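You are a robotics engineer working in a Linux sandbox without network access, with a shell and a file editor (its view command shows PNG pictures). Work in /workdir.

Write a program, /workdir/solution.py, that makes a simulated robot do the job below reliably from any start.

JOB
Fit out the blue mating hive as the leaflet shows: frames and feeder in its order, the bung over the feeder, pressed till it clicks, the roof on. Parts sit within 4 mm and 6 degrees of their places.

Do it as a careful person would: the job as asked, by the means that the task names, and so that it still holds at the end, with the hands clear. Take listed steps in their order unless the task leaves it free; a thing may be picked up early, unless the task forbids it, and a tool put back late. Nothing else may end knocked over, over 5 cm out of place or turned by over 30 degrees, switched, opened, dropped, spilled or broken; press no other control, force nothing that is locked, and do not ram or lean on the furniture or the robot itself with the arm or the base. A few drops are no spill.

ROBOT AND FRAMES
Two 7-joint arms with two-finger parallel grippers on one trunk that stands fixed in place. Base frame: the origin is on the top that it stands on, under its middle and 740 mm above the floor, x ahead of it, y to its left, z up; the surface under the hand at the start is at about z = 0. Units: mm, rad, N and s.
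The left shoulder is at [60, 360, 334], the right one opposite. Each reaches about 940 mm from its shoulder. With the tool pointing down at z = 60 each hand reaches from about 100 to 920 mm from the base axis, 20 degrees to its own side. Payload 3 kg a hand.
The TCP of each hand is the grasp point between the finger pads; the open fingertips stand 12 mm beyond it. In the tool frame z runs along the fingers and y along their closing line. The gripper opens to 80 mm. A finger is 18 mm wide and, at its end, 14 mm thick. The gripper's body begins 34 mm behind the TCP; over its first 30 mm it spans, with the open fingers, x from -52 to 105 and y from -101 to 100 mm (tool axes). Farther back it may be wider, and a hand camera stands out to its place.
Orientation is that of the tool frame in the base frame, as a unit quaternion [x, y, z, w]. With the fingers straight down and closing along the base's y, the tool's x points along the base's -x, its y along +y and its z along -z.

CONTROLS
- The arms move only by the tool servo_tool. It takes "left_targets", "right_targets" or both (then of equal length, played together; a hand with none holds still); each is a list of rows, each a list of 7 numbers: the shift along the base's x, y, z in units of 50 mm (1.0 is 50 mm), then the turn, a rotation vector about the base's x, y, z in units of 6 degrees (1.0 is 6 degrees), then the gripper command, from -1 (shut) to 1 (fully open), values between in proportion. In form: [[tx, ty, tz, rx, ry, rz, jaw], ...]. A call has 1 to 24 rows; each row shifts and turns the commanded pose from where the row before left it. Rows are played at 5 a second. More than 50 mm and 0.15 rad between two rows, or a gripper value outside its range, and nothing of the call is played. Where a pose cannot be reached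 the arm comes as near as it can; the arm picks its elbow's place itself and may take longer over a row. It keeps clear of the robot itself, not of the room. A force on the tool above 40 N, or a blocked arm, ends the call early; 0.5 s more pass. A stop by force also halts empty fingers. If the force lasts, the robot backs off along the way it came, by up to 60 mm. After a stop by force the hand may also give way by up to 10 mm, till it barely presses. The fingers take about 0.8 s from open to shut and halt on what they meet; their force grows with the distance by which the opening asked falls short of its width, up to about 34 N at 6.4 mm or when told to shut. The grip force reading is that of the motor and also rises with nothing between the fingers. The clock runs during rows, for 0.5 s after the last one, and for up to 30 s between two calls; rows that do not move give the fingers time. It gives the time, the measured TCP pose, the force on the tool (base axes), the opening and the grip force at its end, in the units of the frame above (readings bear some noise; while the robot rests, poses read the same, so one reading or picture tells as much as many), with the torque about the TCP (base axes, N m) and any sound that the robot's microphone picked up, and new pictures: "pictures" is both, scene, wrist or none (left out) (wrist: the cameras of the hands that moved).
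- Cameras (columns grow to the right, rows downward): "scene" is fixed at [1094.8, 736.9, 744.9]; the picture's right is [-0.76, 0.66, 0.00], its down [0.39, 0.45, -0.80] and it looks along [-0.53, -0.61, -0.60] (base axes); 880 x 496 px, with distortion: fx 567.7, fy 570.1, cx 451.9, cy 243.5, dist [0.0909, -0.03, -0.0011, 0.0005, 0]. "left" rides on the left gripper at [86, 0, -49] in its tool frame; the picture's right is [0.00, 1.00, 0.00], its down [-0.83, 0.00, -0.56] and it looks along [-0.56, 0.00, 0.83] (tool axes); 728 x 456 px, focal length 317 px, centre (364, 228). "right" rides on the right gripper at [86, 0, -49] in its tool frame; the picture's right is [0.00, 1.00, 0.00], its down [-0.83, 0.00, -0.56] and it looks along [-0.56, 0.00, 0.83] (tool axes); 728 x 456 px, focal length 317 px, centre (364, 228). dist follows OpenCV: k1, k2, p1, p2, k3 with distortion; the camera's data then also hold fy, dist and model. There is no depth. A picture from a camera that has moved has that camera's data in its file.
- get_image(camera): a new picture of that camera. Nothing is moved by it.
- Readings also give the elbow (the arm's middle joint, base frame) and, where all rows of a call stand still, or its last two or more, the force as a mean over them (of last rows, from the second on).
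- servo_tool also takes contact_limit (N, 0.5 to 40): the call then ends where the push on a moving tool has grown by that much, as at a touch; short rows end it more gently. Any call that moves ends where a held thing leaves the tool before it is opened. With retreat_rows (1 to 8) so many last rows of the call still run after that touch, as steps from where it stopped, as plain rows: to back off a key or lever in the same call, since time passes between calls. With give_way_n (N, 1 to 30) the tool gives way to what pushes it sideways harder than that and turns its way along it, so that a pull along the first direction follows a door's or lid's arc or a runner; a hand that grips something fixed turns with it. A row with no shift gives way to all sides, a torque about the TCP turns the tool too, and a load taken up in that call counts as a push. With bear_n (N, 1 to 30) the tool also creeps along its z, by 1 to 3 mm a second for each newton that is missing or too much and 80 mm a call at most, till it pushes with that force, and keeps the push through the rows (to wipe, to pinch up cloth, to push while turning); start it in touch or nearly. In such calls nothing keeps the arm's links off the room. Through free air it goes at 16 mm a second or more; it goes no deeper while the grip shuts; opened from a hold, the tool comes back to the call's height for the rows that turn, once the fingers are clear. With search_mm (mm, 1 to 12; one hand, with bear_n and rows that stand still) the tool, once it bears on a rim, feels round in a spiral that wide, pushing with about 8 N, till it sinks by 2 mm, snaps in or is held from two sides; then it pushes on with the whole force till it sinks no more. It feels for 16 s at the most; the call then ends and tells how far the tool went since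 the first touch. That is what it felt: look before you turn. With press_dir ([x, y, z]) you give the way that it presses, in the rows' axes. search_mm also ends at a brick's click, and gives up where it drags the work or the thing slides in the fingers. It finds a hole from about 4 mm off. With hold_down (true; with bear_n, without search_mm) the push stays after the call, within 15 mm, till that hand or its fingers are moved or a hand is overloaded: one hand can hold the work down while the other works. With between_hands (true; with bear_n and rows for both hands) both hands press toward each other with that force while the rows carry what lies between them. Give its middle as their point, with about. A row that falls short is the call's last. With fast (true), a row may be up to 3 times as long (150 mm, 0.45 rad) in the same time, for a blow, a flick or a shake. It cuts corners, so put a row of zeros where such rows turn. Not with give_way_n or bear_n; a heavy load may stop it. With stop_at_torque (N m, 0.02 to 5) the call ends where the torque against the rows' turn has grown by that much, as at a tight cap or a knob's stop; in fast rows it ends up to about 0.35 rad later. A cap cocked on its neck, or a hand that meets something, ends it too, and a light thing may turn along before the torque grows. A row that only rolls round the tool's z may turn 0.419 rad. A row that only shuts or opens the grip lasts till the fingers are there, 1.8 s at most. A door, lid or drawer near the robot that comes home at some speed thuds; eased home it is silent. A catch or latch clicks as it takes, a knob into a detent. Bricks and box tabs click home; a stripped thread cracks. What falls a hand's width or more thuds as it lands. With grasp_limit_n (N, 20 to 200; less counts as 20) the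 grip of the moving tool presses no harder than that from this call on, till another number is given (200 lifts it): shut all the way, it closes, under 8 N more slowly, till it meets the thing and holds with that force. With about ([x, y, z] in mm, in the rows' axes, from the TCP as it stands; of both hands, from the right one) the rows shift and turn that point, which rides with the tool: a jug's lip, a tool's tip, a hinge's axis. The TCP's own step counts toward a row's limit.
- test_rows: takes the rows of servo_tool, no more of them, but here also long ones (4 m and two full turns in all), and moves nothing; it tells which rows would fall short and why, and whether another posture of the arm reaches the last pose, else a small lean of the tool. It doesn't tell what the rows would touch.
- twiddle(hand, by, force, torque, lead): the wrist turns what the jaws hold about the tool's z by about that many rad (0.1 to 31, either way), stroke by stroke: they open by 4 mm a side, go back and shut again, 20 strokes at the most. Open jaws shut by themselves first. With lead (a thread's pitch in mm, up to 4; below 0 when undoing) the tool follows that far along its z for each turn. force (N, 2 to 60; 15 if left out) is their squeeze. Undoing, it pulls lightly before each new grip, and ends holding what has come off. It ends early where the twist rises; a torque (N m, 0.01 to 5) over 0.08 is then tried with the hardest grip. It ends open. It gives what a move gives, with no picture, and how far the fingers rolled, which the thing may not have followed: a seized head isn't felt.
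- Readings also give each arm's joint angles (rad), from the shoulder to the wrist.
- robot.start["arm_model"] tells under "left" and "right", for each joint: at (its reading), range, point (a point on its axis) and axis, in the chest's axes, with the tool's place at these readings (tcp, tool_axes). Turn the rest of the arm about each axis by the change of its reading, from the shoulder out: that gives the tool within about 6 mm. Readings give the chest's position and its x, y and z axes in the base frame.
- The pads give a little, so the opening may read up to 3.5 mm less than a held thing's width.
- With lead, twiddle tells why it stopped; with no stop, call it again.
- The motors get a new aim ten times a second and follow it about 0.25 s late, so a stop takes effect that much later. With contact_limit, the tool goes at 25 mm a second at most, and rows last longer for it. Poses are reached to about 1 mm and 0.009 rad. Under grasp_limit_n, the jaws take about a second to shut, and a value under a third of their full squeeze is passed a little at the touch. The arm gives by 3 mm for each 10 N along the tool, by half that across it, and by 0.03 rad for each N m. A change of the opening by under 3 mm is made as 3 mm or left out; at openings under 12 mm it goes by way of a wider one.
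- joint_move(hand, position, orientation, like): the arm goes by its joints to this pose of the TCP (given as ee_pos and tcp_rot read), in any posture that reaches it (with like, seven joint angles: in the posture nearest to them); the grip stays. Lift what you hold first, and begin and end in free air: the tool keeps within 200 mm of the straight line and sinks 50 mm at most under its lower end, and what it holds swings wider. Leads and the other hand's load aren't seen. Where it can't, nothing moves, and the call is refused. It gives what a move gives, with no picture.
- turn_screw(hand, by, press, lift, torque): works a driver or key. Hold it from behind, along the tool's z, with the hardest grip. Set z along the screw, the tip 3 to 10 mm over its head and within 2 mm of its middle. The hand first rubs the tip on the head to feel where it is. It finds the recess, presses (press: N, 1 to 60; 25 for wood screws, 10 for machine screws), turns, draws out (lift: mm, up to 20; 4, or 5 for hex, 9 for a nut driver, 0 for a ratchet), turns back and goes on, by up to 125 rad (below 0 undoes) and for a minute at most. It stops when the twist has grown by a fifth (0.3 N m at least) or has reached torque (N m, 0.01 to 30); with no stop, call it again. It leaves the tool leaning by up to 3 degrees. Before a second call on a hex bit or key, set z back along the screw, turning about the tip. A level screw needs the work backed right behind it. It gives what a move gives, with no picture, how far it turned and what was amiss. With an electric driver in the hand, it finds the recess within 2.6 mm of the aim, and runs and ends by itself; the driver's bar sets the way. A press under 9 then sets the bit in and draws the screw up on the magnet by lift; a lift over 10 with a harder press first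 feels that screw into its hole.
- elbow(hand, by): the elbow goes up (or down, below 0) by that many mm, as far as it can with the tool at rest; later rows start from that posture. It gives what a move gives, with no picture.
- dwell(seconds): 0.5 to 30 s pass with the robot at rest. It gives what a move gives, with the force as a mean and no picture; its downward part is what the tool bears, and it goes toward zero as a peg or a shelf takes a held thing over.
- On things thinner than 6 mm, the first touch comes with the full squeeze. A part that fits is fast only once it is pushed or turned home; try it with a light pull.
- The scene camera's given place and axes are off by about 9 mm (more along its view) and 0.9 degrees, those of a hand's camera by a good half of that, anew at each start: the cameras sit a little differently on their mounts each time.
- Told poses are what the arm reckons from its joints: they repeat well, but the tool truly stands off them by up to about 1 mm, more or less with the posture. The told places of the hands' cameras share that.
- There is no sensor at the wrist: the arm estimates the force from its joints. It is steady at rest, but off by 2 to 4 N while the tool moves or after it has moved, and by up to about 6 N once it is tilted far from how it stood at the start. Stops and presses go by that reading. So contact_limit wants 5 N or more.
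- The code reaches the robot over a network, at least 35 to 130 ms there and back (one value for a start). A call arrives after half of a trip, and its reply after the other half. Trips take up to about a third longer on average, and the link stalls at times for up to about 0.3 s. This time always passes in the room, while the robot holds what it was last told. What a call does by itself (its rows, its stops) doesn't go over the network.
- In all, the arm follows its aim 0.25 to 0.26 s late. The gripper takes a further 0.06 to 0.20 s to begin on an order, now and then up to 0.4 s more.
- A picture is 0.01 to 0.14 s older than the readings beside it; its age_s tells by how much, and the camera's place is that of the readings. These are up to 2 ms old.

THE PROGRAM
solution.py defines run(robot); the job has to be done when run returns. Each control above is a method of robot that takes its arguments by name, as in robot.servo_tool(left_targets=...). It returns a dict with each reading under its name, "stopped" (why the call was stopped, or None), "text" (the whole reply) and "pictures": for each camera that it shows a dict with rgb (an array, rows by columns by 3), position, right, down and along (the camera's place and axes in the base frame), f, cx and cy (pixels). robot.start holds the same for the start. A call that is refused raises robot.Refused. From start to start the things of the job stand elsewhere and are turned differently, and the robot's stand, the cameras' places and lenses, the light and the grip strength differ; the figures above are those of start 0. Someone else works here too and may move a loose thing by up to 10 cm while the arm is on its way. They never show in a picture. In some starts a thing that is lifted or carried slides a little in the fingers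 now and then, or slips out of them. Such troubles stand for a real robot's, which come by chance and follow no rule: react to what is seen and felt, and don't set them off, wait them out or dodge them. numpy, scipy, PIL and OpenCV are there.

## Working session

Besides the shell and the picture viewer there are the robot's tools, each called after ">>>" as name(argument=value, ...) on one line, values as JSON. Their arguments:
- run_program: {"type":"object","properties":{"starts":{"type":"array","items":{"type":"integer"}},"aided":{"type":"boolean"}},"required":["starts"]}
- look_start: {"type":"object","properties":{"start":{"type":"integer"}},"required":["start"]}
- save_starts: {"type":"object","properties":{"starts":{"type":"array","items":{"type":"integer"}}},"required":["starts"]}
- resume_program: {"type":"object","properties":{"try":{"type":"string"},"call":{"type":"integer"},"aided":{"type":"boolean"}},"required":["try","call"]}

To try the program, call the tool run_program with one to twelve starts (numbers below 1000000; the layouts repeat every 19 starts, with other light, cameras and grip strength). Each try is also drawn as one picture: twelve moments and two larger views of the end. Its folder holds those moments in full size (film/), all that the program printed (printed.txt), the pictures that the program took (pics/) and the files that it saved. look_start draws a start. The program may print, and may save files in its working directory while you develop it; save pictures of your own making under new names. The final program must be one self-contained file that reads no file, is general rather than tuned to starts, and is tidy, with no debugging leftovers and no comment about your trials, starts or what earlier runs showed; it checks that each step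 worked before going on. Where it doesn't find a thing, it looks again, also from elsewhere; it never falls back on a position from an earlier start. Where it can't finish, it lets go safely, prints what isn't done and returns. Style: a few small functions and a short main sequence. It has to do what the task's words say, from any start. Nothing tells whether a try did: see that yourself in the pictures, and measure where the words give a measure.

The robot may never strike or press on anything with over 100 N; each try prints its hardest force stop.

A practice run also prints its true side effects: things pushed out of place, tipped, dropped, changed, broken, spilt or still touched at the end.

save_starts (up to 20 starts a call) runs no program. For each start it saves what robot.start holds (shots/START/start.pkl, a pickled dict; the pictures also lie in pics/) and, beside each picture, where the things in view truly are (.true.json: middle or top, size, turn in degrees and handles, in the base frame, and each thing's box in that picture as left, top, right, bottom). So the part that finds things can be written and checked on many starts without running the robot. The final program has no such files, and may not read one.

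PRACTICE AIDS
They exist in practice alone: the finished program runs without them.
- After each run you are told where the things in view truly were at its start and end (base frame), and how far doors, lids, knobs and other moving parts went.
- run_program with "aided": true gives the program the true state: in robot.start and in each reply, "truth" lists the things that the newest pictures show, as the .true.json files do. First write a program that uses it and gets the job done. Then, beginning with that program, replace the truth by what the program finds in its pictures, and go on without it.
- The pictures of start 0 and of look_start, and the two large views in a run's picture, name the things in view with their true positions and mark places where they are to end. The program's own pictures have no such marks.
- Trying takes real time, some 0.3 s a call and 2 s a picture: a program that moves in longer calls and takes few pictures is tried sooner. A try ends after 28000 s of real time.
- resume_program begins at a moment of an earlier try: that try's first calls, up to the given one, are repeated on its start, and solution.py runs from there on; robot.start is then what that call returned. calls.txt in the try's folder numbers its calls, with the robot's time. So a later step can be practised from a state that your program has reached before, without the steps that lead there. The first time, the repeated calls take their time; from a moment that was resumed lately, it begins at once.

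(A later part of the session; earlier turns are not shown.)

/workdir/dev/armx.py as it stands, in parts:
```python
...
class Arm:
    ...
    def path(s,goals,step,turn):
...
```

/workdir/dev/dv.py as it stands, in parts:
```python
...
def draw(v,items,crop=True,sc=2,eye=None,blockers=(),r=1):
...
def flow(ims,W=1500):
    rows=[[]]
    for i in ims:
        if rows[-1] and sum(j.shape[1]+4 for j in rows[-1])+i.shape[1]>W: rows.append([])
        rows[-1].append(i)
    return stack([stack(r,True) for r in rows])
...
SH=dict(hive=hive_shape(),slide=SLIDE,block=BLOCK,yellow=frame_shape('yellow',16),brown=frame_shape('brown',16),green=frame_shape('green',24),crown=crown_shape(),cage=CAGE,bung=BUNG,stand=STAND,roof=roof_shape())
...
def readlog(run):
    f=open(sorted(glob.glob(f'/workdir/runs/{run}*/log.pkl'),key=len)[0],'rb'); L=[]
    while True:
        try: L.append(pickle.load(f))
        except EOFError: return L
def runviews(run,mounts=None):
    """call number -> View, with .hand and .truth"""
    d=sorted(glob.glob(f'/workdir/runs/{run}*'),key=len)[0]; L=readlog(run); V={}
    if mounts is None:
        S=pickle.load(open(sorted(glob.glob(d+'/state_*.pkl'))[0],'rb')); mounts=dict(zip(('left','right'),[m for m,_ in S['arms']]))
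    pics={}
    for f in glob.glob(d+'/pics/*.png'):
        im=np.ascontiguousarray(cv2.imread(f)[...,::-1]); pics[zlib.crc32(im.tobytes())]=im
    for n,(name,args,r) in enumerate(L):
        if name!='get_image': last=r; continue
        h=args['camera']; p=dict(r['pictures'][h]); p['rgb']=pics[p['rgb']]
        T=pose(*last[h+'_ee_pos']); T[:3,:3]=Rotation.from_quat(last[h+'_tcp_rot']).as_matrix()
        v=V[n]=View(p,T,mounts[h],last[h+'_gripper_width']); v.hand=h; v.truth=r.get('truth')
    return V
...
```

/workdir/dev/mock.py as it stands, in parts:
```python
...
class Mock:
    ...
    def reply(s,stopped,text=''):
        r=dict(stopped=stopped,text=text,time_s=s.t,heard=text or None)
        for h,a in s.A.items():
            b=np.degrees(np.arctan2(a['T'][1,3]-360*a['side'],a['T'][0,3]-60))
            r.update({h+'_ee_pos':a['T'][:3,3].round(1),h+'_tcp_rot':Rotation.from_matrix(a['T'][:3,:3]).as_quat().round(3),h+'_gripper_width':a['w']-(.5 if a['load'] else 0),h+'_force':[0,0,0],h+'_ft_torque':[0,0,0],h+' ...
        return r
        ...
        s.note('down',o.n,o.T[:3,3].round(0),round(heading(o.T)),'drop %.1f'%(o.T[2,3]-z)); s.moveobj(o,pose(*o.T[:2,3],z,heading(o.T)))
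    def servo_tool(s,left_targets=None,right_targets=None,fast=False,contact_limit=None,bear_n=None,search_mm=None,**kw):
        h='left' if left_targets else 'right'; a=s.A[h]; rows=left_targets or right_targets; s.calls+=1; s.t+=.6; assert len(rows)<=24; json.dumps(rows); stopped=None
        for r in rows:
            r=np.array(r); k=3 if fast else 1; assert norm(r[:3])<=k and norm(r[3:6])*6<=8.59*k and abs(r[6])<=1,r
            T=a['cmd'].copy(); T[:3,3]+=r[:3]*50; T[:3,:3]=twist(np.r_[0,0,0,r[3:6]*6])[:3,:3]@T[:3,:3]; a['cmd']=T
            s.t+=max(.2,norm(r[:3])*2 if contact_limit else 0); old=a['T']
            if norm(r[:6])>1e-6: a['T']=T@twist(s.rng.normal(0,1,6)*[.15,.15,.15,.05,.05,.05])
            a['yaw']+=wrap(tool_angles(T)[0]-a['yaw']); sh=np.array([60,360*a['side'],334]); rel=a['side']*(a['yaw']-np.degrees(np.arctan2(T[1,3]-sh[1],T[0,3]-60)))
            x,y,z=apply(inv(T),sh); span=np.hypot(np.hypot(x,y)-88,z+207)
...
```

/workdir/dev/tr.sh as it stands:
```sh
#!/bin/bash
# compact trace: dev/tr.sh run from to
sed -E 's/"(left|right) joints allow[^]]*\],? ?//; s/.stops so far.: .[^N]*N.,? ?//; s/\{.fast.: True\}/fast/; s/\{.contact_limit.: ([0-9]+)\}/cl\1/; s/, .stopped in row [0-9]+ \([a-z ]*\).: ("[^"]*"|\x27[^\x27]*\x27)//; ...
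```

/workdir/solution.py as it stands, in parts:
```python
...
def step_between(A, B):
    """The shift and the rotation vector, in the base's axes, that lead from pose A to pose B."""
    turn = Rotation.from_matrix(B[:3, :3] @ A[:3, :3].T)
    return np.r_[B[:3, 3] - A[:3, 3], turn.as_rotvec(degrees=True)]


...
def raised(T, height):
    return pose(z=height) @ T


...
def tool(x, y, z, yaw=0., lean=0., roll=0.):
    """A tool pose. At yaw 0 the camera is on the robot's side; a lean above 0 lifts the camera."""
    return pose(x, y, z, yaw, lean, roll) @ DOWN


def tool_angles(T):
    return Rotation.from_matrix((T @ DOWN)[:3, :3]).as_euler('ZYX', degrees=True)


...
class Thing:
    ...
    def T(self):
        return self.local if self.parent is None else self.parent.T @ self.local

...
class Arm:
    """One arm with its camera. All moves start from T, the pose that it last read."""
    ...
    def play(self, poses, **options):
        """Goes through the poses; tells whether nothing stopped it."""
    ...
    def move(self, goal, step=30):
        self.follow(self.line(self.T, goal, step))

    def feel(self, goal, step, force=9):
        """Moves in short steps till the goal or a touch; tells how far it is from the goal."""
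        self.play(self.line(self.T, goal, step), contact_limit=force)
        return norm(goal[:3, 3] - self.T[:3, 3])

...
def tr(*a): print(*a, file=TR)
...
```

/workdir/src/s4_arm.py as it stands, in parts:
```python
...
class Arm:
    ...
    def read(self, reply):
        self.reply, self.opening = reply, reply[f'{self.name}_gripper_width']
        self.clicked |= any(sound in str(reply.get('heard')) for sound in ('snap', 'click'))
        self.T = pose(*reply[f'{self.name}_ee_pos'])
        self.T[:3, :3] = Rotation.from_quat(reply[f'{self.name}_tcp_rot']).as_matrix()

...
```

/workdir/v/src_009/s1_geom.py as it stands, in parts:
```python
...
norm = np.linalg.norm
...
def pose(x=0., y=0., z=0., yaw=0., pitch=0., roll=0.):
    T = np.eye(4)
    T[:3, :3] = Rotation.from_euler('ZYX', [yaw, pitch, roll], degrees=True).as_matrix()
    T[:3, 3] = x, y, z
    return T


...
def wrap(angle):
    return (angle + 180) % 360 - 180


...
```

```bash
cd /workdir && export OMP_NUM_THREADS=1 && W=150 dev/tr.sh 010_start49 106 136 | sed -E "s/'stopped': //" ; python3 - <<'E'
exec(open('dev/dv.py').read())
L=readlog('010_start49')
for n in range(110,140):
    r=L[n][2]
    if L[n][0]=='servo_tool': print(n,r['left_ee_pos'],[(t['name'][:5],t['centre'],t['yaw'],t['tilt']) for t in r['truth'] if ('brown' in t['name'] and t['centre'][1]<100) or 'body' in t['name']])
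E
```

```text
#106 t198 take>travel l13 fast [410.9 416.6 179.7 -14.8 0.6 -0.1] F [0.5 -1.1 -1] w 26.6 
#107 take PIC left
 put take brown frame [409.4 417.3 117.4 75.1 0 -0.3] mark 0.93
#108 t199 take>move l2 [410.2 417.7 156.8 -14.8 -0.5 0.1] F [1 -0.5 0.3] w 26.6 
#109 t201 take>feel l8 cl9 [409 416.6 121.3 -14.8 -0.5 0.1] F [1.1 0.4 1.4] w 26.6 
#110 t202 take>fingers l1 [408.9 416.6 121.4 -15.3 -0.5 0.1] F [1.1 0.7 1.5] w 17.4 
#111 t203 take l3 [408.8 417.1 146.1 -15.3 -0.5 0.1] F [0.3 0.5 -1.9] w 17.4 
#112 t208 insert>travel l18 [396.3 -42.4 279.1 1.5 0.2 -0.2] F [-0.6 1.7 -1] w 17.4 
#113 insert>line_up PIC left
 line_up brown 59/67 [396 -42.4 274.3 91.5 0.2 0.1] moved [0 0.6 -0.8 -0.4 0 0.1]
 line_up blue 612/660 [394.3 11.4 0.5 91.2 0 0.1] moved [-0.3 0.3 0.1 0 0 0]
 rel [-53.9 -0.2 273.8 0.3 0.2 0]
 line_up brown 64/73 [395.9 -42.4 274.3 91.7 0.2 -0.3] moved [0 0.6 -0.8 -0.7 0 0.2]
 line_up blue 612/661 [394.1 11.1 0.3 91.3 0.1 0.1] moved [-0.6 0.6 -0.1 0 0.1 0]
 rel [-54 -0.3 273.9 0.4 0.1 -0.4]
#114 t210 insert>move l6 [395.4 -42.6 179.3 1.4 0 0.2] F [0.2 0.6 -0.2] w 17.4 
#115 insert>line_up PIC left
 line_up brown 60/72 [394.7 -42.6 174.9 91.5 -0.2 -0.1] moved [0 0.4 0.4 0.1 0 0.1]
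 line_up blue 358/401 [394 11.8 0.3 91.3 0 0] moved [0.5 0.3 -0.2 0 0 0]
 rel [-54.4 0.6 174.6 0.2 -0.2 -0.1]
 line_up brown 62/72 [394.7 -42.6 175 91.6 -0.2 -0.1] moved [0 0.4 0.5 0.1 0 0.2]
 line_up blue 362/401 [394 11.9 0.3 91.3 -0.1 0] moved [0.6 0.3 -0.2 -0.1 -0.1 0.1]
 rel [-54.3 0.6 174.7 0.3 -0.1 -0.1]
#116 t211 insert>move l2 [394.8 -42.7 165.6 1 0.3 -0.1] F [-3.6 -0.2 1.9] w 17.4 
#117 t212 insert>feel l7 cl9 [394.8 -42.5 164.5 1 0 -0.1] F [-3.7 -1.1 1.5] w 17.4 {"r4 TOUCH"}
#118 t213 insert>move l2 [396.8 -41.4 178.2 1 0.3 -0.2] F [-2.8 -1.1 -2.8] w 17.4 
#119 insert>line_up PIC left
 line_up brown 50/64 [396.1 -41.4 173.4 91.1 0.2 -0.7] moved [0 0 -0.4 -0.9 0 0]
 line_up blue 378/405 [394 11.6 0.2 91.5 0 0] moved [-0.3 0 -0.1 0 0 0.2]
 rel [-53 -0.7 173.2 -0.3 0.2 -0.7]
 line_up brown 53/62 [396.5 -41.4 173.6 91.1 0.2 -1.4] moved [0 -0.4 -0.2 -1.7 0 -0.1]
 line_up blue 375/405 [394.3 11.5 0.1 91.4 0 -0.1] moved [-0.3 -0.2 -0.2 -0.1 0 0.2]
 rel [-53 -1.1 173.5 -0.4 0.2 -1.4]
#120 t214 insert>move l2 [395.1 -42.6 166.6 1.4 0.7 0.4] F [-2.6 -0.5 1.6] w 17.4 
#121 t216 insert>feel l8 cl9 [395.1 -42.7 163.9 1.4 0.6 0.2] F [-1.7 0.1 1.3] w 17.4 {"r6 TOUCH"}
#122 t217 insert>move l2 [396.1 -41.4 179.1 1.3 1.5 -0.2] F [-0.4 0.3 -0.5] w 17.4 
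#123 insert>line_up PIC left
 line_up brown 47/64 [395.3 -41.4 174.1 91.3 0.2 -0.4] moved [0 0 -0.2 -0.8 0 0]
 line_up blue 365/415 [394.2 11.9 0.4 91.4 0 0] moved [0.3 -0.2 0.2 0.1 0 -0.1]
 rel [-53.3 0.3 173.7 0 0.2 -0.4]
 line_up brown 51/61 [395.7 -41.4 174.7 91.4 0.2 -1.8] moved [0 -0.4 0.4 -2.3 0 0]
 line_up blue 362/415 [394.1 11.9 0.5 91.3 0 0.1] moved [0.4 0 0.3 0.1 0 -0.2]
 rel [-53.3 -0.1 174.3 0.1 0.2 -1.9]
#124 t218 insert>move l2 [395.6 -43.4 165.7 1.2 3.4 0.4] F [-4.3 1.3 2.1] w 17.4 
#125 t220 insert>feel l7 cl9 [396.2 -43.5 164.4 1.1 3.1 0] F [-5 0.3 2] w 17.4 {"r4 TOUCH"}
#126 t221 insert>move l2 [397.6 -42 179 1.6 3.6 -0.2] F [-0.4 -0.1 -2.3] w 17.4 
#127 insert>line_up PIC left
 line_up brown 39/61 [397 -42 174.3 91.7 0.2 -0.2] moved [0 0 -0.3 -0.5 0 0]
 line_up blue 362/424 [394.7 11.4 0.5 91.5 0 0.1] moved [-0.5 -0.6 0 0 0 0.2]
 rel [-53.5 -0.6 173.8 0.2 0.2 -0.3]
 line_up brown 47/59 [397.3 -41.9 175 91.5 0.1 -1.9] moved [0 -0.3 0.3 -2.2 0 -0.2]
 line_up blue 360/424 [394.6 11.4 0.4 91.5 0 0.1] moved [-0.5 -0.5 -0.1 0 0.1 0.2]
 rel [-53.6 -0.9 174.5 0 0.1 -2]
#128 t222 insert>move l2 [395.4 -43.1 165.3 1.6 5.8 0.2] F [-1.5 -0.8 1.1] w 17.4 
#129 t224 insert>feel l7 cl9 [394.8 -43.3 157.7 1.7 5.6 -0.1] F [-0.7 -0.2 1.3] w 17.4 {"r7 TOUCH"}
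#130 t225 insert>feel l3 cl9 [394.8 -43.3 157.7 1.6 5.6 -0.2] F [-0.9 0 1.3] w 17.4 {"r3 TOUCH"}
#131 t226 insert>feel l3 cl12 [394.8 -43.4 157.6 1.7 5.6 -0.1] F [0 -0.6 1.1] w 17.4 {"r3 TOUCH"}
#132 t228 insert>move l3 [397 -42.4 178.3 1.1 5.7 -0.2] F [-1.9 -1.1 -2.2] w 17.4 
#133 insert>line_up PIC left
 line_up brown 39/56 [396.4 -42.3 173.8 91.1 0.1 -0.3] moved [0 0.2 -0.5 -0.6 0 0]
 line_up blue 357/428 [394.9 11.3 0.4 91.6 0 0.1] moved [-0.1 -0.2 0 0 0 0.1]
 rel [-53.8 0.3 173.3 -0.6 0.1 -0.4]
 line_up brown 45/53 [396.7 -42.3 174.2 91.1 0.1 -2.4] moved [0 -0.2 -0.1 -2.6 0 0]
 line_up blue 357/425 [394.9 11.4 0.2 91.6 0 0.1] moved [-0.1 -0.3 -0.2 0 -0.1 0.1]
 rel [-53.7 -0.1 174 -0.5 0.2 -2.5]
#134 t229 insert>move l2 [397.3 -42.5 166.2 1.8 7.7 0.5] F [-5.2 -0.1 3.2] w 17.4 
#135 t230 insert>feel l8 cl9 [397.3 -42.7 164.3 1.6 7.7 0] F [-4.3 -0.6 2.3] w 17.4 {"r5 TOUCH"}
#136 t232 insert>move l7 [398.6 -42 279.5 1.7 8.6 0.2] F [0.7 0.4 -1.2] w 17.4 
110 [408.9, 416.6, 121.4] [('hive ', [403.0, 12.0, 79.0], 91.0, 0)]
111 [408.8, 417.1, 146.1] [('hive ', [403.0, 12.0, 79.0], 91.0, 0)]
112 [396.3, -42.4, 279.1] [('hive ', [403.0, 12.0, 79.0], 91.0, 0), ('brown', [399.0, -42.0, 226.0], 92.0, 1)]
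114 [395.4, -42.6, 179.3] [('hive ', [403.0, 12.0, 79.0], 91.0, 0), ('brown', [398.0, -42.0, 127.0], 92.0, 0)]
116 [394.8, -42.7, 165.6] [('hive ', [403.0, 12.0, 79.0], 91.0, 0), ('brown', [399.0, -42.0, 113.0], 91.0, 2)]
117 [394.8, -42.5, 164.5] [('hive ', [403.0, 12.0, 79.0], 91.0, 0), ('brown', [400.0, -42.0, 112.0], 91.0, 2)]
118 [396.8, -41.4, 178.2] [('hive ', [404.0, 12.0, 79.0], 92.0, 0), ('brown', [401.0, -41.0, 126.0], 91.0, 1)]
120 [395.1, -42.6, 166.6] [('hive ', [404.0, 12.0, 79.0], 92.0, 0), ('brown', [400.0, -42.0, 115.0], 92.0, 2)]
121 [395.1, -42.7, 163.9] [('hive ', [404.0, 12.0, 79.0], 92.0, 0), ('brown', [400.0, -42.0, 112.0], 92.0, 3)]
122 [396.1, -41.4, 179.1] [('hive ', [404.0, 12.0, 79.0], 92.0, 0), ('brown', [400.0, -41.0, 127.0], 92.0, 2)]
124 [395.6, -43.4, 165.7] [('hive ', [404.0, 12.0, 79.0], 92.0, 0), ('brown', [399.0, -43.0, 114.0], 91.0, 1)]
125 [396.2, -43.5, 164.4] [('hive ', [404.0, 12.0, 79.0], 92.0, 0), ('brown', [400.0, -43.0, 113.0], 91.0, 2)]
126 [397.6, -42.0, 179.0] [('hive ', [404.0, 12.0, 79.0], 92.0, 0), ('brown', [401.0, -42.0, 127.0], 92.0, 2)]
128 [395.4, -43.1, 165.3] [('hive ', [404.0, 12.0, 79.0], 92.0, 0), ('brown', [397.0, -43.0, 114.0], 92.0, 0)]
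129 [394.8, -43.3, 157.7] [('hive ', [404.0, 12.0, 79.0], 92.0, 0), ('brown', [399.0, -43.0, 106.0], 92.0, 3)]
130 [394.8, -43.3, 157.7] [('hive ', [404.0, 12.0, 79.0], 92.0, 0), ('brown', [399.0, -43.0, 106.0], 92.0, 3)]
131 [394.8, -43.4, 157.6] [('hive ', [404.0, 12.0, 79.0], 92.0, 0), ('brown', [399.0, -43.0, 106.0], 92.0, 3)]
132 [397.0, -42.4, 178.3] [('hive ', [404.0, 12.0, 79.0], 92.0, 0), ('brown', [401.0, -42.0, 127.0], 91.0, 2)]
134 [397.3, -42.5, 166.2] [('hive ', [404.0, 12.0, 79.0], 92.0, 0), ('brown', [400.0, -42.0, 115.0], 92.0, 1)]
135 [397.3, -42.7, 164.3] [('hive ', [404.0, 12.0, 79.0], 92.0, 0), ('brown', [400.0, -42.0, 113.0], 92.0, 2)]
136 [398.6, -42.0, 279.5] [('hive ', [404.0, 12.0, 79.0], 92.0, 0), ('brown', [401.0, -42.0, 228.0], 92.0, 1)]
137 [409.8, 416.9, 146.0] [('hive ', [404.0, 12.0, 79.0], 92.0, 0)]
138 [410.1, 417.1, 121.9] [('hive ', [404.0, 12.0, 79.0], 92.0, 0)]
139 [410.1, 416.8, 121.7] [('hive ', [404.0, 12.0, 79.0], 92.0, 0)]
```

```bash
cd /workdir && export OMP_NUM_THREADS=1 && cat > v/t42.py <<'E'
exec(open('dev/dv.py').read())
V=runviews('010_start49'); sh=SH['brown']
ims=[]
for n,p in ((107,(409.4,417.3,117.4,75.1,0,-.3)),(113,(396,-42.4,274.3,91.5,.2,.1)),(115,(394.7,-42.6,174.9,91.5,-.2,-.1))):
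    ims.append(draw(V[n],[(sh,pose(*p))],sc=3,r=1.3))
cv2.imwrite('v/a.png',flow(ims))
E
python3 v/t42.py
```

```text
(no output)
```

View /workdir/v/a.png

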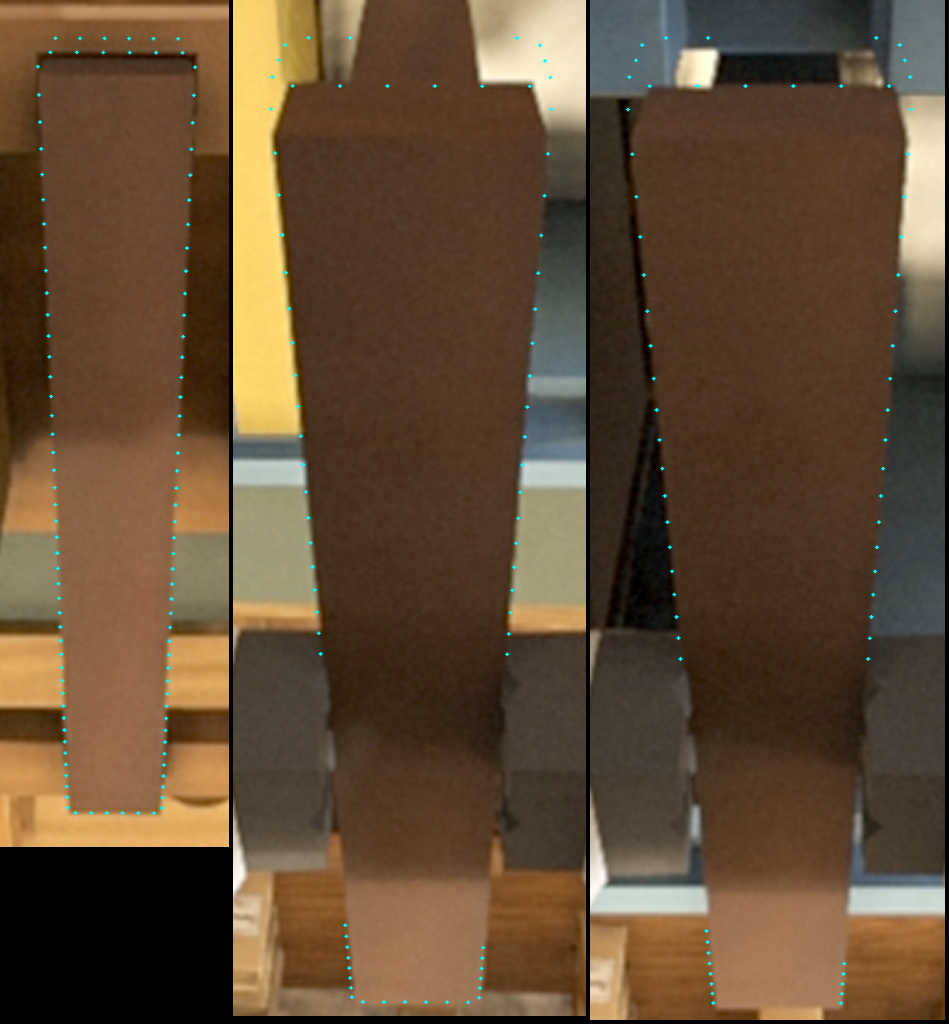

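```bash
cd /workdir && export OMP_NUM_THREADS=1 && cat > dev/cmp.py <<'E'
# trace with truth: python3 dev/cmp.py run from to words
exec(open('dev/dv.py').read())
import subprocess,re
run,a,b,words=sys.argv[1],int(sys.argv[2]),int(sys.argv[3]),sys.argv[4].split(',')
L=readlog(run); lines=subprocess.run(['dev/tr.sh',run,str(a),str(b)],capture_output=True,text=True,env={**os.environ,'W':'140'}).stdout.splitlines()
prev=None
for i,l in enumerate(lines):
    m=re.match(r'#(\d+) t',l); l=l.replace("'stopped': ",'')
    if m:
        n=int(m[1]); r=L[n][2]; h='left' if L[n][1].get('left_targets') else 'right'
        t=[(t['name'][:5],*map(int,t['centre']),int(t['yaw']),t['tilt']) for t in r.get('truth',[]) if any(w in t['name'] for w in words) and norm(np.subtract(t['centre'],r[h+'_ee_pos'])[:2])<(20 if 'frame' in t['name'] else 200)]
        l=re.sub(r' t\d+ ',' ',l); l=re.sub(r' w [\d.]+','',l)
        if t!=prev: l+=' '+str(t).replace(',','').replace("'",'')
        prev=t
    elif 'PIC' in l: l=l.split()[0]+' PIC'
    print(re.sub(r'moved.*','',l))
E
python3 dev/cmp.py 010_start49 264 281 crown,body; python3 dev/cmp.py 010_start38 171 190 crown,body
```

```text
#264 take>travel l10 fast [575.7 329.8 95.1 -14.9 15.1 -0.1] F [-2 0.5 -0.2]  [(crown 571 313 24 75 0)]
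#171 take>travel l19 fast [601.6 459.3 93.1 0.3 -0.2 0] F [-0.9 -1 0.6]  [(crown 601 441 24 90 0)]Traceback (most recent call last):
  File "/workdir/dev/cmp.py", line 11, in <module>
    t=[(t['name'][:5],*map(int,t['centre']),int(t['yaw']),t['tilt']) for t in r.get('truth',[]) if any(w in t['name'] for w in words) and norm(np.subtract(t['centre'],r[h+'_ee_pos'])[:2])<(20 if 'frame' in t['name'] else 200)]
                                                                                                                                                                       ~^^^^^^^^^^^^^
KeyError: 'right_ee_pos'
Traceback (most recent call last):
  File "/workdir/dev/cmp.py", line 11, in <module>
    t=[(t['name'][:5],*map(int,t['centre']),int(t['yaw']),t['tilt']) for t in r.get('truth',[]) if any(w in t['name'] for w in words) and norm(np.subtract(t['centre'],r[h+'_ee_pos'])[:2])<(20 if 'frame' in t['name'] else 200)]
                                                                                                                                                                       ~^^^^^^^^^^^^^
KeyError: 'right_ee_pos'
```

```bash
cd /workdir && export OMP_NUM_THREADS=1 && sed -i "s|m=re.match(r'#(\\\\d+) t',l)|m=re.match(r'#(\\\\d+) t\\\\d',l)|" dev/cmp.py && python3 dev/cmp.py 010_start49 265 280 crown,body; python3 dev/cmp.py 010_start38 172 188 crown,body
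```

```text
#265 PIC
 put take crown board [570.4 312.1 10.4 75.2 -0.1 0] mark 0.94
#266 take>move l2 [575.1 330.1 69.3 -14.9 15.1 -0.1] F [-1.1 0.6 1.8]  [(crown 571 313 24 75 0)]
#267 take>feel l7 cl9 [575.2 330.8 35.1 -14.4 15.1 0.4] F [-0.4 0.8 1.5] 
#268 take>fingers l1 [575.6 330.3 35 -14.4 15.1 0.4] F [-0.7 1.6 1.2] 
#269 take l3 [575.3 330.3 59.4 -14.4 15.1 0.4] F [0.2 0.2 -3.1]  [(crown 571 313 48 75 0)]
#270 insert>travel l18 [396.1 29.9 274.7 1.4 15.4 0.1] F [-0.9 0.7 -3.9]  [(hive  405 12 79 92 0) (crown 396 12 264 91 0)]
#271 PIC
 line_up wood 134/195 [396.2 11.4 249.9 91.3 -0.1 0.4] 
 line_up blue 142/145 [395.2 11.1 0.2 91.6 0 0.2] 
 rel [0.3 -0.2 249.7 -0.3 -0.1 0.2]
 line_up wood 143/194 [396.2 11.5 250.1 91.2 0.2 0.4] 
 line_up blue 143/145 [395.2 10.8 0 91.6 0 0.2] 
 rel [0.6 -0.2 250.1 -0.4 0.2 0.2]
#272 insert>move l6 [395.8 29.9 192.7 1.8 14.8 -0.3] F [0.2 0.4 -1]  [(hive  405 12 79 92 0) (crown 396 12 182 92 1)]
#273 PIC
 line_up wood 150/194 [396.2 11.3 168.1 91.8 0.3 -0.3] 
 line_up blue 113/121 [395.2 10.6 -0.1 91.7 0 0.2] 
 rel [0.7 -0.5 168.2 0 0.3 -0.4]
 line_up wood 169/194 [396.1 11.3 168.2 91.6 0.6 -0.3] 
 line_up blue 110/121 [395.3 11.8 -1.5 91.7 0 0.1] 
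 rel [-0.3 -0.6 169.7 0 0.6 -0.4]
#274 insert>move l2 [396 29.8 183.3 2 15.3 0.6] F [-0.3 0.3 -1]  [(hive  405 12 79 92 0) (crown 396 12 172 92 0)]
#275 insert>feel l7 cl9 [395 29.6 178.5 1.9 15.4 0.3] F [0.2 -0.2 -1.5] {"r7 TOUCH"} [(hive  405 12 79 92 0) (crown 396 12 167 92 1)]
#276 insert>move l2 [396 30.3 191.9 2 15.4 0.3] F [0.5 1.1 -3.3]  [(hive  405 12 79 92 0) (crown 397 13 181 92 1)]
#277 PIC
 line_up wood 146/190 [396 12 168.5 91.7 -0.1 0.2] 
 line_up blue 109/121 [395.2 11.8 -1.6 91.6 0 0.1] 
 rel [0.3 -0.6 170.1 0 -0.1 0.1]
 line_up wood 176/196 [396.1 12.5 167.2 91.7 -0.8 0.1] 
 line_up blue 53/99 [396.7 13 -1.4 92.4 0 0.1] 
 rel [-0.6 1 168.6 -0.7 -0.8 0]
#278 insert>move l2 [393.9 30.4 182 1.8 15 -0.2] F [-0.5 0.8 0.4]  [(hive  405 12 79 92 0) (crown 394 13 171 92 0)]
#279 insert>feel l7 cl9 [394 30.4 182 1.9 15.3 0] F [-0.5 0.4 0.8] {"r4 TOUCH"} [(hive  405 12 79 92 0) (crown 395 13 171 92 0)]
#280 insert>move l2 [395.4 30.2 189.4 1.9 15.2 0.3] F [-0.9 0.2 -2.7]  [(hive  405 12 79 92 0) (crown 396 13 178 92 1)]
#172 PIC
 put take crown board [601.1 441.4 10.5 90.4 -0.1 0.1] mark 0.90
#173 take>move l2 [600.4 460 68.2 0.3 0.2 0.3] F [0.4 -0.5 -0.8]  [(crown 601 441 24 90 0)]
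#174 take>feel l7 cl9 [601.3 460.2 33.7 0.2 0.2 -0.2] F [0.4 -0.4 -0.4] 
#175 take>fingers l1 [601.4 460.2 33.5 0.2 0.2 -0.2] F [-0.2 -1.4 -1.3] 
#176 take l3 [601.5 460.5 57.5 0.2 0.2 -0.2] F [-0.6 0.9 -1.1]  [(crown 601 442 48 90 0)]
#177 insert>travel l20 [401.9 14.7 272.8 1 0 0.1] F [0.1 0.2 -1.7]  [(hive  410 -4 79 91 0) (crown 401 -4 264 91 0)]
#178 PIC
 line_up wood 163/197 [402 -3.7 250.1 91 -0.2 -0.1] 
 line_up blue 433/472 [400.9 -4.6 -0.2 90.8 0 0.1] 
 rel [0.7 -0.8 250.3 0.3 -0.2 -0.2]
 line_up wood 158/197 [401.9 -3.6 250.1 91.1 -0.3 -0.1] 
 line_up blue 432/472 [400.7 -4.3 -0.2 90.8 0 0.1] 
 rel [0.7 -0.8 250.4 0.3 -0.3 -0.2]
#179 insert>move l6 [401.8 14.6 190 1 0 0.2] F [-1 0.4 -1.6]  [(hive  410 -4 79 91 0) (crown 402 -4 181 91 0)]
#180 PIC
 line_up wood 168/197 [401.8 -3.7 167.5 91 -0.4 -0.1] 
 line_up blue 253/296 [400.7 -4.4 -0.6 90.8 0.1 0] 
 rel [0.5 -1 168 0.2 -0.4 -0.2]
 line_up wood 167/197 [401.8 -3.6 167.4 91.1 -0.4 -0.1] 
 line_up blue 247/291 [400.7 -4.2 -2.3 90.8 0.1 0.1] 
 rel [0.3 -0.8 169.6 0.2 -0.5 -0.2]
#181 insert>move l2 [400.7 14 181.7 0.7 0.3 -0.5] F [0.9 -1.3 -1.4]  [(hive  410 -4 79 91 0) (crown 400 -5 173 91 0)]
#182 insert>feel l6 cl9 [401.5 13.4 175.5 0.5 0.2 -1.1] F [-0.3 -1 1.1] {"r6 TOUCH"} [(hive  410 -4 79 91 0) (crown 401 -6 168 90 2)]
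#183 insert>feel l3 cl9 [400.8 13.9 175.5 0.8 0.2 -0.7] F [-0.1 0 -0.1] {"r3 TOUCH"} [(hive  410 -4 79 91 0) (crown 400 -5 168 91 2)]
#184 insert>feel l3 cl12 [401 13.4 175.6 0.8 0.1 -0.2] F [0.2 1.1 0.9] {"r3 TOUCH"} [(hive  410 -4 79 91 0) (crown 401 -6 168 91 2)]
#185 insert>move l2 [400.5 14.6 189.2 0.9 0.5 0.8] F [0 1.1 -2.9]  [(hive  410 -4 79 91 0) (crown 400 -4 181 91 0)]
#186 PIC
 line_up wood 157/199 [400.4 -3.6 166.5 91 -0.7 0.1] 
 line_up blue 234/277 [400.8 -4.7 -0.9 90.9 0 0.1] 
 rel [0.9 0.6 167.5 0.1 -0.7 0]
 line_up wood 163/199 [400.3 -3.7 166.4 91 -0.3 0.3] 
 line_up blue 235/269 [400.5 -2.8 0.3 90.9 0.1 0.3] 
 rel [-1.1 1 166.1 0.1 -0.3 0.1]
#187 insert>move l2 [400.2 14.5 181.7 0.8 0.1 0.1] F [-0.7 -0.1 -0.9]  [(hive  410 -4 79 91 0) (crown 400 -4 173 91 1)]
#188 insert>feel l7 cl9 [401 15.1 176.1 0.9 1 0.1] F [-0.6 -1.4 -0.2] {'r7 the force on the tool passed its limit at  [(hive  410 -4 79 91 0) (crown 400 -4 168 91 3)]
```

```bash
cd /workdir && cat > dev/exp_head.py <<'E'
import numpy as np
np.set_printoptions(suppress=True,precision=1,floatmode='fixed',linewidth=200)
class X:
    def __init__(s,robot,h):
        robot.start['pictures']={k:dict(position=[0,0,0],right=[1,0,0],down=[0,1,0],along=[0,0,1]) for k in ('left','right')}
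        s.a=Arm(robot,h); s.a.jaw=-1
    def tr(s,*w): return [(t['name'][:5],*map(int,t['centre']),int(t['yaw']),t['tilt']) for t in s.a.reply.get('truth',[]) if any(k in t['name'] for k in w)]
    def note(s):
        r=s.a.reply; return {k:v for k,v in r.items() if not k.startswith(('stops so','left','right','chest','pictures','text','time_s','truth','taken')) and v is not None}
def wiggle(T,r=2.2,yaw=.8,n=23,turns=2.5):
    out=[]
    for k in range(1,n+1):
        a=2*np.pi*turns*k/n; g=min(1,k/(.45*n),(n-k)/2)
        out.append(pose(*T[:3,3])@pose(r*g*np.cos(a),r*g*np.sin(a),0,yaw*g*np.sin(1.7*a))@pose(*-T[:3,3])@T)
    return out
E
cat > dev/e1.py <<'E'
def run(robot):
    x=X(robot,'left'); a=x.a
    a.play([a.T]*3,bear_n=8,search_mm=3,press_dir=[0,0,-1]); print('first',a.T[:3,3],x.note(),x.tr('crown','body'))
    if a.T[2,3]>176.5: a.play(wiggle(a.T),bear_n=7,press_dir=[0,0,-1]); print('wig',a.T[:3,3],x.tr('crown','body'))
    ref=a.T; z=ref[2,3]
    for off in [(1.5,0,0),(0,1.5,0),(-1.5,-1.5,0),(1,-1,1),(-2,1.5,-.7),(0,-2.5,0)]:
        for how in ('search','wiggle'):
            a.move(raised(ref,16)); T=pose(*ref[:3,3])@pose(off[0],off[1],0,off[2])@pose(*-ref[:3,3])@ref
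            a.move(raised(T,12)); a.feel(raised(T,-1),1.5,6); z0=a.T[2,3]-z; t=a.reply['time_s']
            if how=='search': a.play([a.T]*3,bear_n=8,search_mm=3,press_dir=[0,0,-1])
            else: a.play(wiggle(a.T),bear_n=7,press_dir=[0,0,-1])
            print(off,how,'%.1f->%.1f'%(z0,a.T[2,3]-z),'%.0fs'%(a.reply['time_s']-t),step_between(ref,a.T),str(x.note())[:150],x.tr('crown','body'))
            if a.T[2,3]-z<1.5: ref=a.T@np.eye(4); ref=tool(*ref[:2,3],z,tool_angles(ref)[0],15,0)
E
cat src/s[1-4]*.py dev/exp_head.py dev/e1.py > solution.py
```

```text
(no output)
```

>>> resume_program(try="010_start49", call=275, aided=true)

```text
start 49: the program ran to its end; ended at 574 s after 49 calls; force stops 0; side effects: hv crown is still touched; picture: runs/011_start49/film.png
truly, at the start (base frame, mm): hive body middle [404.0, 12.0, 79.0], turned 91.0 degrees; floor slide middle [615.0, -55.0, 21.0], turned 1.0 degrees; entrance block middle [617.0, 89.0, 20.0], turned 91.0 degrees; yellow wax frame middle [391.0, 339.0, 69.0], turned 75.0 degrees; brown comb frame middle [371.0, 262.0, 69.0], turned 75.0 degrees; brown comb frame middle [412.0, 417.0, 69.0], turned 75.0 degrees; yellow wax frame middle [422.0, 455.0, 69.0], turned 75.0 degrees; yellow wax frame middle [381.0, 300.0, 69.0], turned 75.0 degrees; frame feeder middle [402.0, 378.0, 69.0], turned 75.0 degrees; crown board middle [571.0, 313.0, 24.0], turned 75.0 degrees; queen cage middle [644.0, -215.0, 46.0], turned -75.0 degrees; hive roof middle [474.0, -453.0, 49.0], turned -78.0 degrees; cork bung middle [473.0, -242.0, 32.0], turned 91.0 degrees; front hive board middle [614.0, -9.0, 5.0], turned 91.0 degrees; right hive board middle [484.0, 336.0, 54.0], turned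 75.0 degrees; left hive board middle [514.0, -350.0, 33.0], turned 91.0 degrees
truly, at the end (base frame, mm): hive body middle [406.0, 12.0, 79.0], turned 88.0 degrees; floor slide middle [433.0, 12.0, 31.0], turned 88.0 degrees; entrance block middle [482.0, 81.0, 54.0], turned 88.0 degrees; yellow wax frame middle [395.0, -77.0, 103.0], turned 88.0 degrees; brown comb frame middle [396.0, -6.0, 103.0], turned 88.0 degrees; brown comb frame middle [396.0, -41.0, 103.0], turned 89.0 degrees; yellow wax frame middle [399.0, 66.0, 103.0], turned 88.0 degrees; yellow wax frame middle [398.0, 30.0, 103.0], turned 88.0 degrees; frame feeder middle [399.0, 102.0, 103.0], turned 88.0 degrees; crown board middle [397.0, 10.0, 168.0], turned 88.0 degrees; queen cage middle [644.0, -215.0, 46.0], turned -75.0 degrees; hive roof middle [474.0, -453.0, 49.0], turned -78.0 degrees; cork bung middle [473.0, -242.0, 32.0], turned 91.0 degrees; front hive board middle [614.0, -9.0, 5.0], turned 91.0 degrees; right hive board middle [484.0, 335.0, 54.0], turned 75.0 degrees; hive leaflet middle [226.0, -312.0, 133.0], turned 93.0 degrees
m two sides; the commanded pose is now the measured one'} [('hive ', 403, 9, 79, 91, 0), ('crown', 395, 10, 164, 91, 0)]
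(1.5, 0, 0) search 6.7->0.0 6s [-1.6 -0.6  0.0 -0.2 -0.8  0.1] {'stopped': 'stopped in row 3 (left hand): it sank and bears again, or is held from two sides; the commanded pose is now the measured one', 'the left  [('hive ', 403, 9, 79, 91, 0), ('crown', 394, 9, 164, 91, 0)]
(1.5, 0, 0) wiggle 0.7->0.2 5s [ 1.7  0.8  0.2 -0.1 -0.4 -0.4] {} [('hive ', 404, 10, 79, 90, 0), ('crown', 395, 10, 164, 90, 0)]
(0, 1.5, 0) search 5.4->4.0 17s [-0.8  4.6  4.0  1.1 -0.1 -0.7] {'the left tool went since the first touch': [-0.9, 3.5, -0.3]} [('hive ', 402, 11, 79, 90, 0), ('crown', 394, 15, 168, 90, 2)]
(0, 1.5, 0) wiggle 6.9->3.5 5s [ 0.4  1.4  3.5 -0.0 -0.2 -0.2] {} [('hive ', 402, 11, 79, 90, 0), ('crown', 396, 11, 168, 90, 3)]
(-1.5, -1.5, 0) search 6.6->3.5 8s [-0.1 -1.6  3.5 -1.1  1.7 -0.4] {'stopped': 'stopped in row 3 (left hand): it sank and bears again, or is held from two sides; the commanded pose is now the measured one', 'the left  [('hive ', 403, 11, 79, 90, 0), ('crown', 395, 8, 168, 90, 2)]
(-1.5, -1.5, 0) wiggle 3.1->2.8 5s [-0.8  0.0  2.8 -0.7  0.1 -0.2] {} [('hive ', 403, 11, 79, 90, 0), ('crown', 394, 10, 168, 90, 2)]
(1, -1, 1) search 7.0->3.3 11s [-0.1  1.1  3.3  0.1 -2.5  0.6] {'stopped': 'stopped in row 3 (left hand): it sank and bears again, or is held from two sides; the commanded pose is now the measured one', 'the left  [('hive ', 404, 12, 79, 91, 0), ('crown', 396, 11, 168, 90, 3)]
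(1, -1, 1) wiggle 6.9->2.8 5s [ 0.4 -0.4  2.8 -0.6  0.3  0.6] {} [('hive ', 404, 12, 79, 91, 0), ('crown', 396, 10, 168, 91, 2)]
(-2, 1.5, -0.7) search 7.2->-0.2 10s [ 0.3  1.0 -0.2  0.2  0.1  0.1] {'stopped': 'stopped in row 3 (left hand): it sank and bears again, or is held from two sides; the commanded pose is now the measured one', 'the left  [('hive ', 404, 11, 79, 90, 0), ('crown', 395, 11, 164, 90, 0)]
(-2, 1.5, -0.7) wiggle 6.7->0.0 5s [-1.4  1.1  0.0 -0.1  0.1 -0.6] {} [('hive ', 403, 12, 79, 90, 0), ('crown', 394, 12, 164, 90, 0)]
(0, -2.5, 0) search 3.7->-0.1 8s [ 3.9 -0.5 -0.1  0.1 -0.2 -1.1] {'stopped': 'stopped in row 3 (left hand): it sank and bears again, or is held from two sides; the commanded pose is now the measured one', 'the left  [('hive ', 406, 12, 79, 88, 0), ('crown', 397, 12, 164, 89, 0)]
(0, -2.5, 0) wiggle 4.7->2.9 5s [ 0.3 -1.9  2.9 -0.5 -0.0  0.0] {} [('hive ', 406, 12, 79, 88, 0), ('crown', 397, 10, 168, 88, 2)]
```

```bash
cd /workdir && export OMP_NUM_THREADS=1 && python3 dev/cmp.py 010_start44 196 212 yellow,body; python3 dev/cmp.py 010_start46 235 245 yellow,body | grep -v line_up;  python3 dev/cmp.py 010_start45 210 219 cage,body
```

```text
#196 PIC
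 line_up yellow 50/53 [404.3 300.1 174.5 89.5 0.1 0.3] 
 line_up blue 337/403 [404.3 245 0.1 89.8 0.1 0] 
 rel [54.9 0.3 174.4 -0.2 0.1 0.2]
 line_up yellow 50/53 [404.4 300.2 174.5 89.5 0.1 0.3] 
 line_up blue 338/403 [404.6 245.1 0.2 89.8 0.1 -0.1] 
 rel [54.9 0.3 174.3 -0.2 0 0.4]
#197 insert>move l2 [403.4 299.4 165 -0.1 0.7 -0.1] F [-1.6 1 1.1]  [(hive  413 246 79 90 0) (yello 404 300 113 90 1)]
#198 insert>feel l7 cl9 [402.4 299.2 155.3 -0.2 0.1 -0.2] F [-0.9 0.2 0.4]  [(hive  413 246 79 90 0) (yello 404 300 103 90 0)]
#199 let_go>release>fingers l1 [402.4 299.2 155.3 -0.2 0.1 -0.2] F [-0.8 -0.2 0.7] 
#200 let_go>move l4 [402.4 299 225.5 -0.2 0 -0.2] F [-0.2 0.8 1.5] 
#201 PIC
 seated yellow 94/94 [402.3 299.4 152 89.7 0.1 0.1] 
 seated blue 448/503 [404.4 245.5 -0.1 89.7 0.1 0] 
 rel [53.6 2.5 152.2 0 0 0.1]
 seated yellow 89/106 [405.6 299.4 156.8 89.9 0.1 -0.9] 
 seated blue 452/505 [404.4 245.5 0.1 89.7 0.1 0] 
 rel [53.7 -0.9 156.8 0.2 0 -1]
#202 take>travel l18 fast [402.6 299.6 215.7 179.5 0 0.2] F [0 0.9 -0.2] 
#203 PIC
 put take yellow frame [403.3 299.2 152.4 89.7 0.1 -0.5] mark 0.88
#204 take>move l2 [403 298.7 191.7 180 0.5 -0.1] F [0.3 0.7 1.7] 
#205 take>feel l8 cl9 [403 298.8 162.2 179.5 0.3 0] F [0.5 0.6 1.2] {"r8 TOUCH"}
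#206 take>move l3 [402.9 299.3 212.6 179.5 0.5 -0.1] F [0.1 0.4 0.2] 
#207 refresh>look_down>travel l21 fast [425.6 240.3 330.8 -0.1 30.2 0.4] F [-1.5 3 0.3]  [(hive  413 246 79 90 0)]
#208 PIC
 put refresh hive body [404.4 246.2 0 89.6 0 0] mark 0.98
#209 find><genexpr>>look_down>travel l6 fast [427.7 294.2 291.1 0.3 29.9 0.1] F [0 2.6 -0.4] 
#210 PIC
#211 find><genexpr>>look_down>travel l9 fast [557 145.1 379.8 -0.1 30 -0.3] F [-0.4 1.3 0.4] 
#212 PIC
#235 insert>move l2 [356.6 303.3 166.4 2.6 0.6 -0.1] F [-0.3 0.1 0.9]  [(hive  370 250 79 93 0) (yello 360 303 113 92 1)]
#236 insert>feel l7 cl9 [355.9 303.3 162.6 2.7 -0.1 0] F [-0.6 0.7 -0.1] {"r5 TOUCH"} [(hive  370 250 79 93 0) (yello 362 303 109 93 4)]
#237 insert>move l2 [357.3 303.7 179.5 2.6 0.4 -0.3] F [0.3 -0.3 -1.2]  [(hive  370 250 79 93 0) (yello 362 303 126 92 3)]
#238 PIC
 rel [53.9 -0.4 173.9 0 0.3 -1.1]
 rel [54 -0.7 174.4 0 0.3 -2.2]
#239 insert>move l2 [355.8 303.8 165.8 2.3 2.4 -0.1] F [0.9 -1.1 -0.2]  [(hive  370 250 79 93 0) (yello 359 303 112 92 0)]
#240 insert>feel l7 cl9 [355.9 303.6 156.3 2.4 2.9 0.4] F [-1.5 -0.1 1.2]  [(hive  370 250 79 93 0) (yello 359 304 103 92 0)]
#241 let_go>release>fingers l1 [355.9 303.6 156.3 2.9 2.9 0.4] F [-0.2 0.1 0.3]  [(hive  370 250 79 93 0) (yello 359 303 103 93 0)]
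#242 let_go>move l4 [356 304.2 226.4 2.8 2.9 0.3] F [0.4 0 1.4] 
#243 PIC
 seated yellow 94/94 [356.4 303.5 152.1 92.8 0.1 0.2] 
 seated blue 497/545 [361.2 249.5 0 92.7 0.1 0.1] 
 rel [53.9 2.6 152.2 0.1 0 0]
 seated yellow 88/102 [359.7 303.6 157.2 92.8 0.1 -0.7] 
 seated blue 493/540 [361.1 249.5 0.1 92.7 0.1 0.2] 
 rel [53.9 -0.8 157.2 0 0 -0.9]
#244 take>travel l19 fast [356.5 302.5 215.9 -177.4 -0.1 -0.1] F [0.5 0 1] 
#245 PIC
 put take yellow frame [359.3 303.7 153.9 92.9 0.1 0.5] mark 0.89
#210 insert>move l2 [378.6 180.2 228.5 1.8 1.8 0.3] F [-0.4 0.5 3.4]  [(hive  387 218 79 92 0) (queen 378 180 197 -88 1)]
#211 insert>feel l8 cl9 [379.9 179.8 218 1.8 1.5 0.6] F [4.2 -0.5 3]  [(hive  387 218 79 92 0) (queen 379 180 187 -88 1)]
#212 insert>feel l12 cl9 [379.2 180.1 174 1.4 1.8 0.3] F [6.8 0.1 8.1]  [(hive  387 218 79 92 0) (queen 378 180 142 -88 1)]
#213 let_go>release>fingers l1 [379.2 180.2 173.9 1.4 1.8 0.3] F [0.9 -0.4 3.6]  [(hive  387 218 79 92 0) (queen 378 180 142 -89 0)]
#214 let_go>move l4 [377.4 180.3 242.2 1.5 2.6 0.4] F [-1.2 0.8 -0.3] 
#215 PIC
 seated orange 55/67 [378.1 180.7 104.5 91.7 -0.1 0.6] 
 seated wood 204/232 [376.5 216.3 150.2 91.7 -0.2 0.4] 
 rel [-35.8 -0.9 -45.6 -0.1 0.1 0.2]
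 seated orange 29/71 [373.8 179.5 117.8 91.2 -0.2 0.2] 
 seated wood 204/232 [376.5 216.3 150.1 91.7 -0.2 0.4] 
 rel [-36.8 3.6 -32.2 -0.6 0 -0.2]
=== 10 bung from call 215
#216 take>travel l11 fast [436.8 51.7 169.1 1.2 1.4 1.2] F [-1 -0.9 0.2] {'r7 the force on the tool passed its limit  [(hive  388 218 79 91 0) (queen 380 182 142 -88 0)]
#217 refresh>look_down>travel l9 fast [400.6 213.8 325.9 -0.1 30 0] F [-0.7 0.4 1]  [(hive  386 228 79 92 0) (queen 377 192 142 -88 0)]
#218 PIC
 put refresh hive body [376.2 228 0.1 92.1 0 0] mark 0.96
#219 find><genexpr>>look_down>use>park>travel l11 fast [319.7 599.7 430.1 -2.3 0.1 -0.1] F [1 -0.9 -0.6]  []
```

```bash
cd /workdir && export OMP_NUM_THREADS=1 && cat > dev/moved.py <<'E'
# things that moved while no hand was near
exec(open('dev/dv.py').read())
for d in sorted(os.path.dirname(f) for f in glob.glob('runs/'+sys.argv[1]+'*/log.pkl')):
    run=d.split('/')[-1]; L=readlog(run); last={}; near={}
    for n,(name,a,r) in enumerate(L):
        if name!='get_image': R=r
        for k,(c,y,m) in last.items():
            for h in ('left','right'):
                if norm(np.subtract(R[h+'_ee_pos'],c))<(100 if 'slide' in k or 'body' in k else 60)*1.3 and R[h+'_gripper_width']<35: near[k]=n
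        names=[t['name'] for t in r.get('truth') or []]
        for t in r.get('truth') or []:
            k=t['name']
            if 'frame' in k and 'feeder' not in k: continue
            if k in last:
                c,y,m=last[k]
                if (norm(np.subtract(c,t['centre']))>6 or abs(wrap(y-t['yaw']))>6) and near.get(k,-1)<m: print(run,m,'->',n,k,c,y,'->',t['centre'],t['yaw'],t['tilt'],R['left_ee_pos'],R['right_ee_pos'])
            last[k]=t['centre'],t['yaw'],n
E
python3 dev/moved.py '0[01][05-9]' | sed 's/\.0//g' | cut -c1-190
```

```text
007_start1 72 -> 73 hive body [401, 117, 94] 90 -> [377, 111, 94] 91 12 [623.5, 121.5, 61.3] [319.7, -600.4, 429.8]
007_start1 74 -> 75 hive body [377, 111, 93] 91 -> [330, 117, 82] 91 2 [564.3, 121.2, 59.3] [319.7, -600.4, 429.8]
007_start6 83 -> 84 cork bung [405, 336, 162] 122 -> [396, 332, 162] 126 0 [320, 600.1, 429.8] [399.5, 241.2, 219.6]
008_start0 29 -> 30 floor slide [581, 41, 194] 51 -> [592, -2, 46] 90 0 [669.7, -1, 51.4] [319.6, -600.5, 429.9]
008_start18 47 -> 48 entrance block [594, 471, 148] 50 -> [607, 506, 51] 90 5 [621.8, 505.8, 59.2] [320.1, -599.1, 430.2]
008_start18 58 -> 59 floor slide [575, 287, 193] 66 -> [585, 277, 45] 89 1 [660.7, 276.5, 52.1] [320.1, -599, 430.2]
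008_start18 92 -> 93 crown board [585, 590, 24] 101 -> [585, 600, 24] 102 0 [622.8, 507, 33] [320.2, -599, 430.1]
009_start34 35 -> 45 hive leaflet [217, -89, 133] 97 -> [227, -105, 133] 93 0 [319.5, 600, 430.2] [305.8, 250.2, 153.4]
009_start34 94 -> 95 crown board [544, 636, 24] 94 -> [516, 709, 23] 96 5 [571.2, 550.8, 60.4] [320.4, -600.6, 429.2]
009_start34 115 -> 116 floor slide [661, 134, 193] -150 -> [571, 250, 32] 91 0 [649.4, 251.2, 38.7] [320.3, -600.6, 429.1]
010_start38 201 -> 202 crown board [400, -4, 263] 91 -> [603, 441, 47] 91 2 [602.9, 459.9, 57] [320, -600.5, 429.4]
010_start40 215 -> 216 crown board [405, -91, 259] 91 -> [601, 291, 49] 97 1 [599.1, 308.1, 58.4] [319.8, -600.2, 430.4]
010_start41 227 -> 228 crown board [391, 214, 267] 91 -> [569, 579, 49] 108 0 [563.7, 595.7, 60.1] [321, -599.7, 430]
010_start43 81 -> 82 floor slide [657, 129, 208] -151 -> [572, 247, 32] 90 1 [650.2, 247.1, 37.7] [320.4, -599.6, 429.3]
010_start45 216 -> 217 hive body [388, 218, 79] 91 -> [386, 228, 79] 92 0 [400.6, 213.8, 325.9] [319.9, -600.3, 430.6]
010_start45 216 -> 217 floor slide [415, 218, 31] 91 -> [413, 228, 31] 92 0 [400.6, 213.8, 325.9] [319.9, -600.3, 430.6]
010_start45 216 -> 217 entrance block [461, 289, 54] 91 -> [458, 300, 54] 92 0 [400.6, 213.8, 325.9] [319.9, -600.3, 430.6]
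010_start45 216 -> 217 frame feeder [377, 307, 103] 91 -> [374, 317, 103] 92 0 [400.6, 213.8, 325.9] [319.9, -600.3, 430.6]
010_start45 216 -> 217 crown board [379, 217, 164] 91 -> [376, 228, 164] 92 0 [400.6, 213.8, 325.9] [319.9, -600.3, 430.6]
010_start45 216 -> 217 queen cage [380, 182, 142] -88 -> [377, 192, 142] -88 0 [400.6, 213.8, 325.9] [319.9, -600.3, 430.6]
010_start48 51 -> 52 floor slide [681, 123, 208] -147 -> [584, 230, 31] 88 1 [661.7, 228, 37.8] [321.2, -599.8, 429.6]
010_start49 292 -> 293 crown board [396, 9, 265] 92 -> [571, 313, 49] 76 0 [575.7, 329.6, 60] [318.9, -600.2, 428.5]
```

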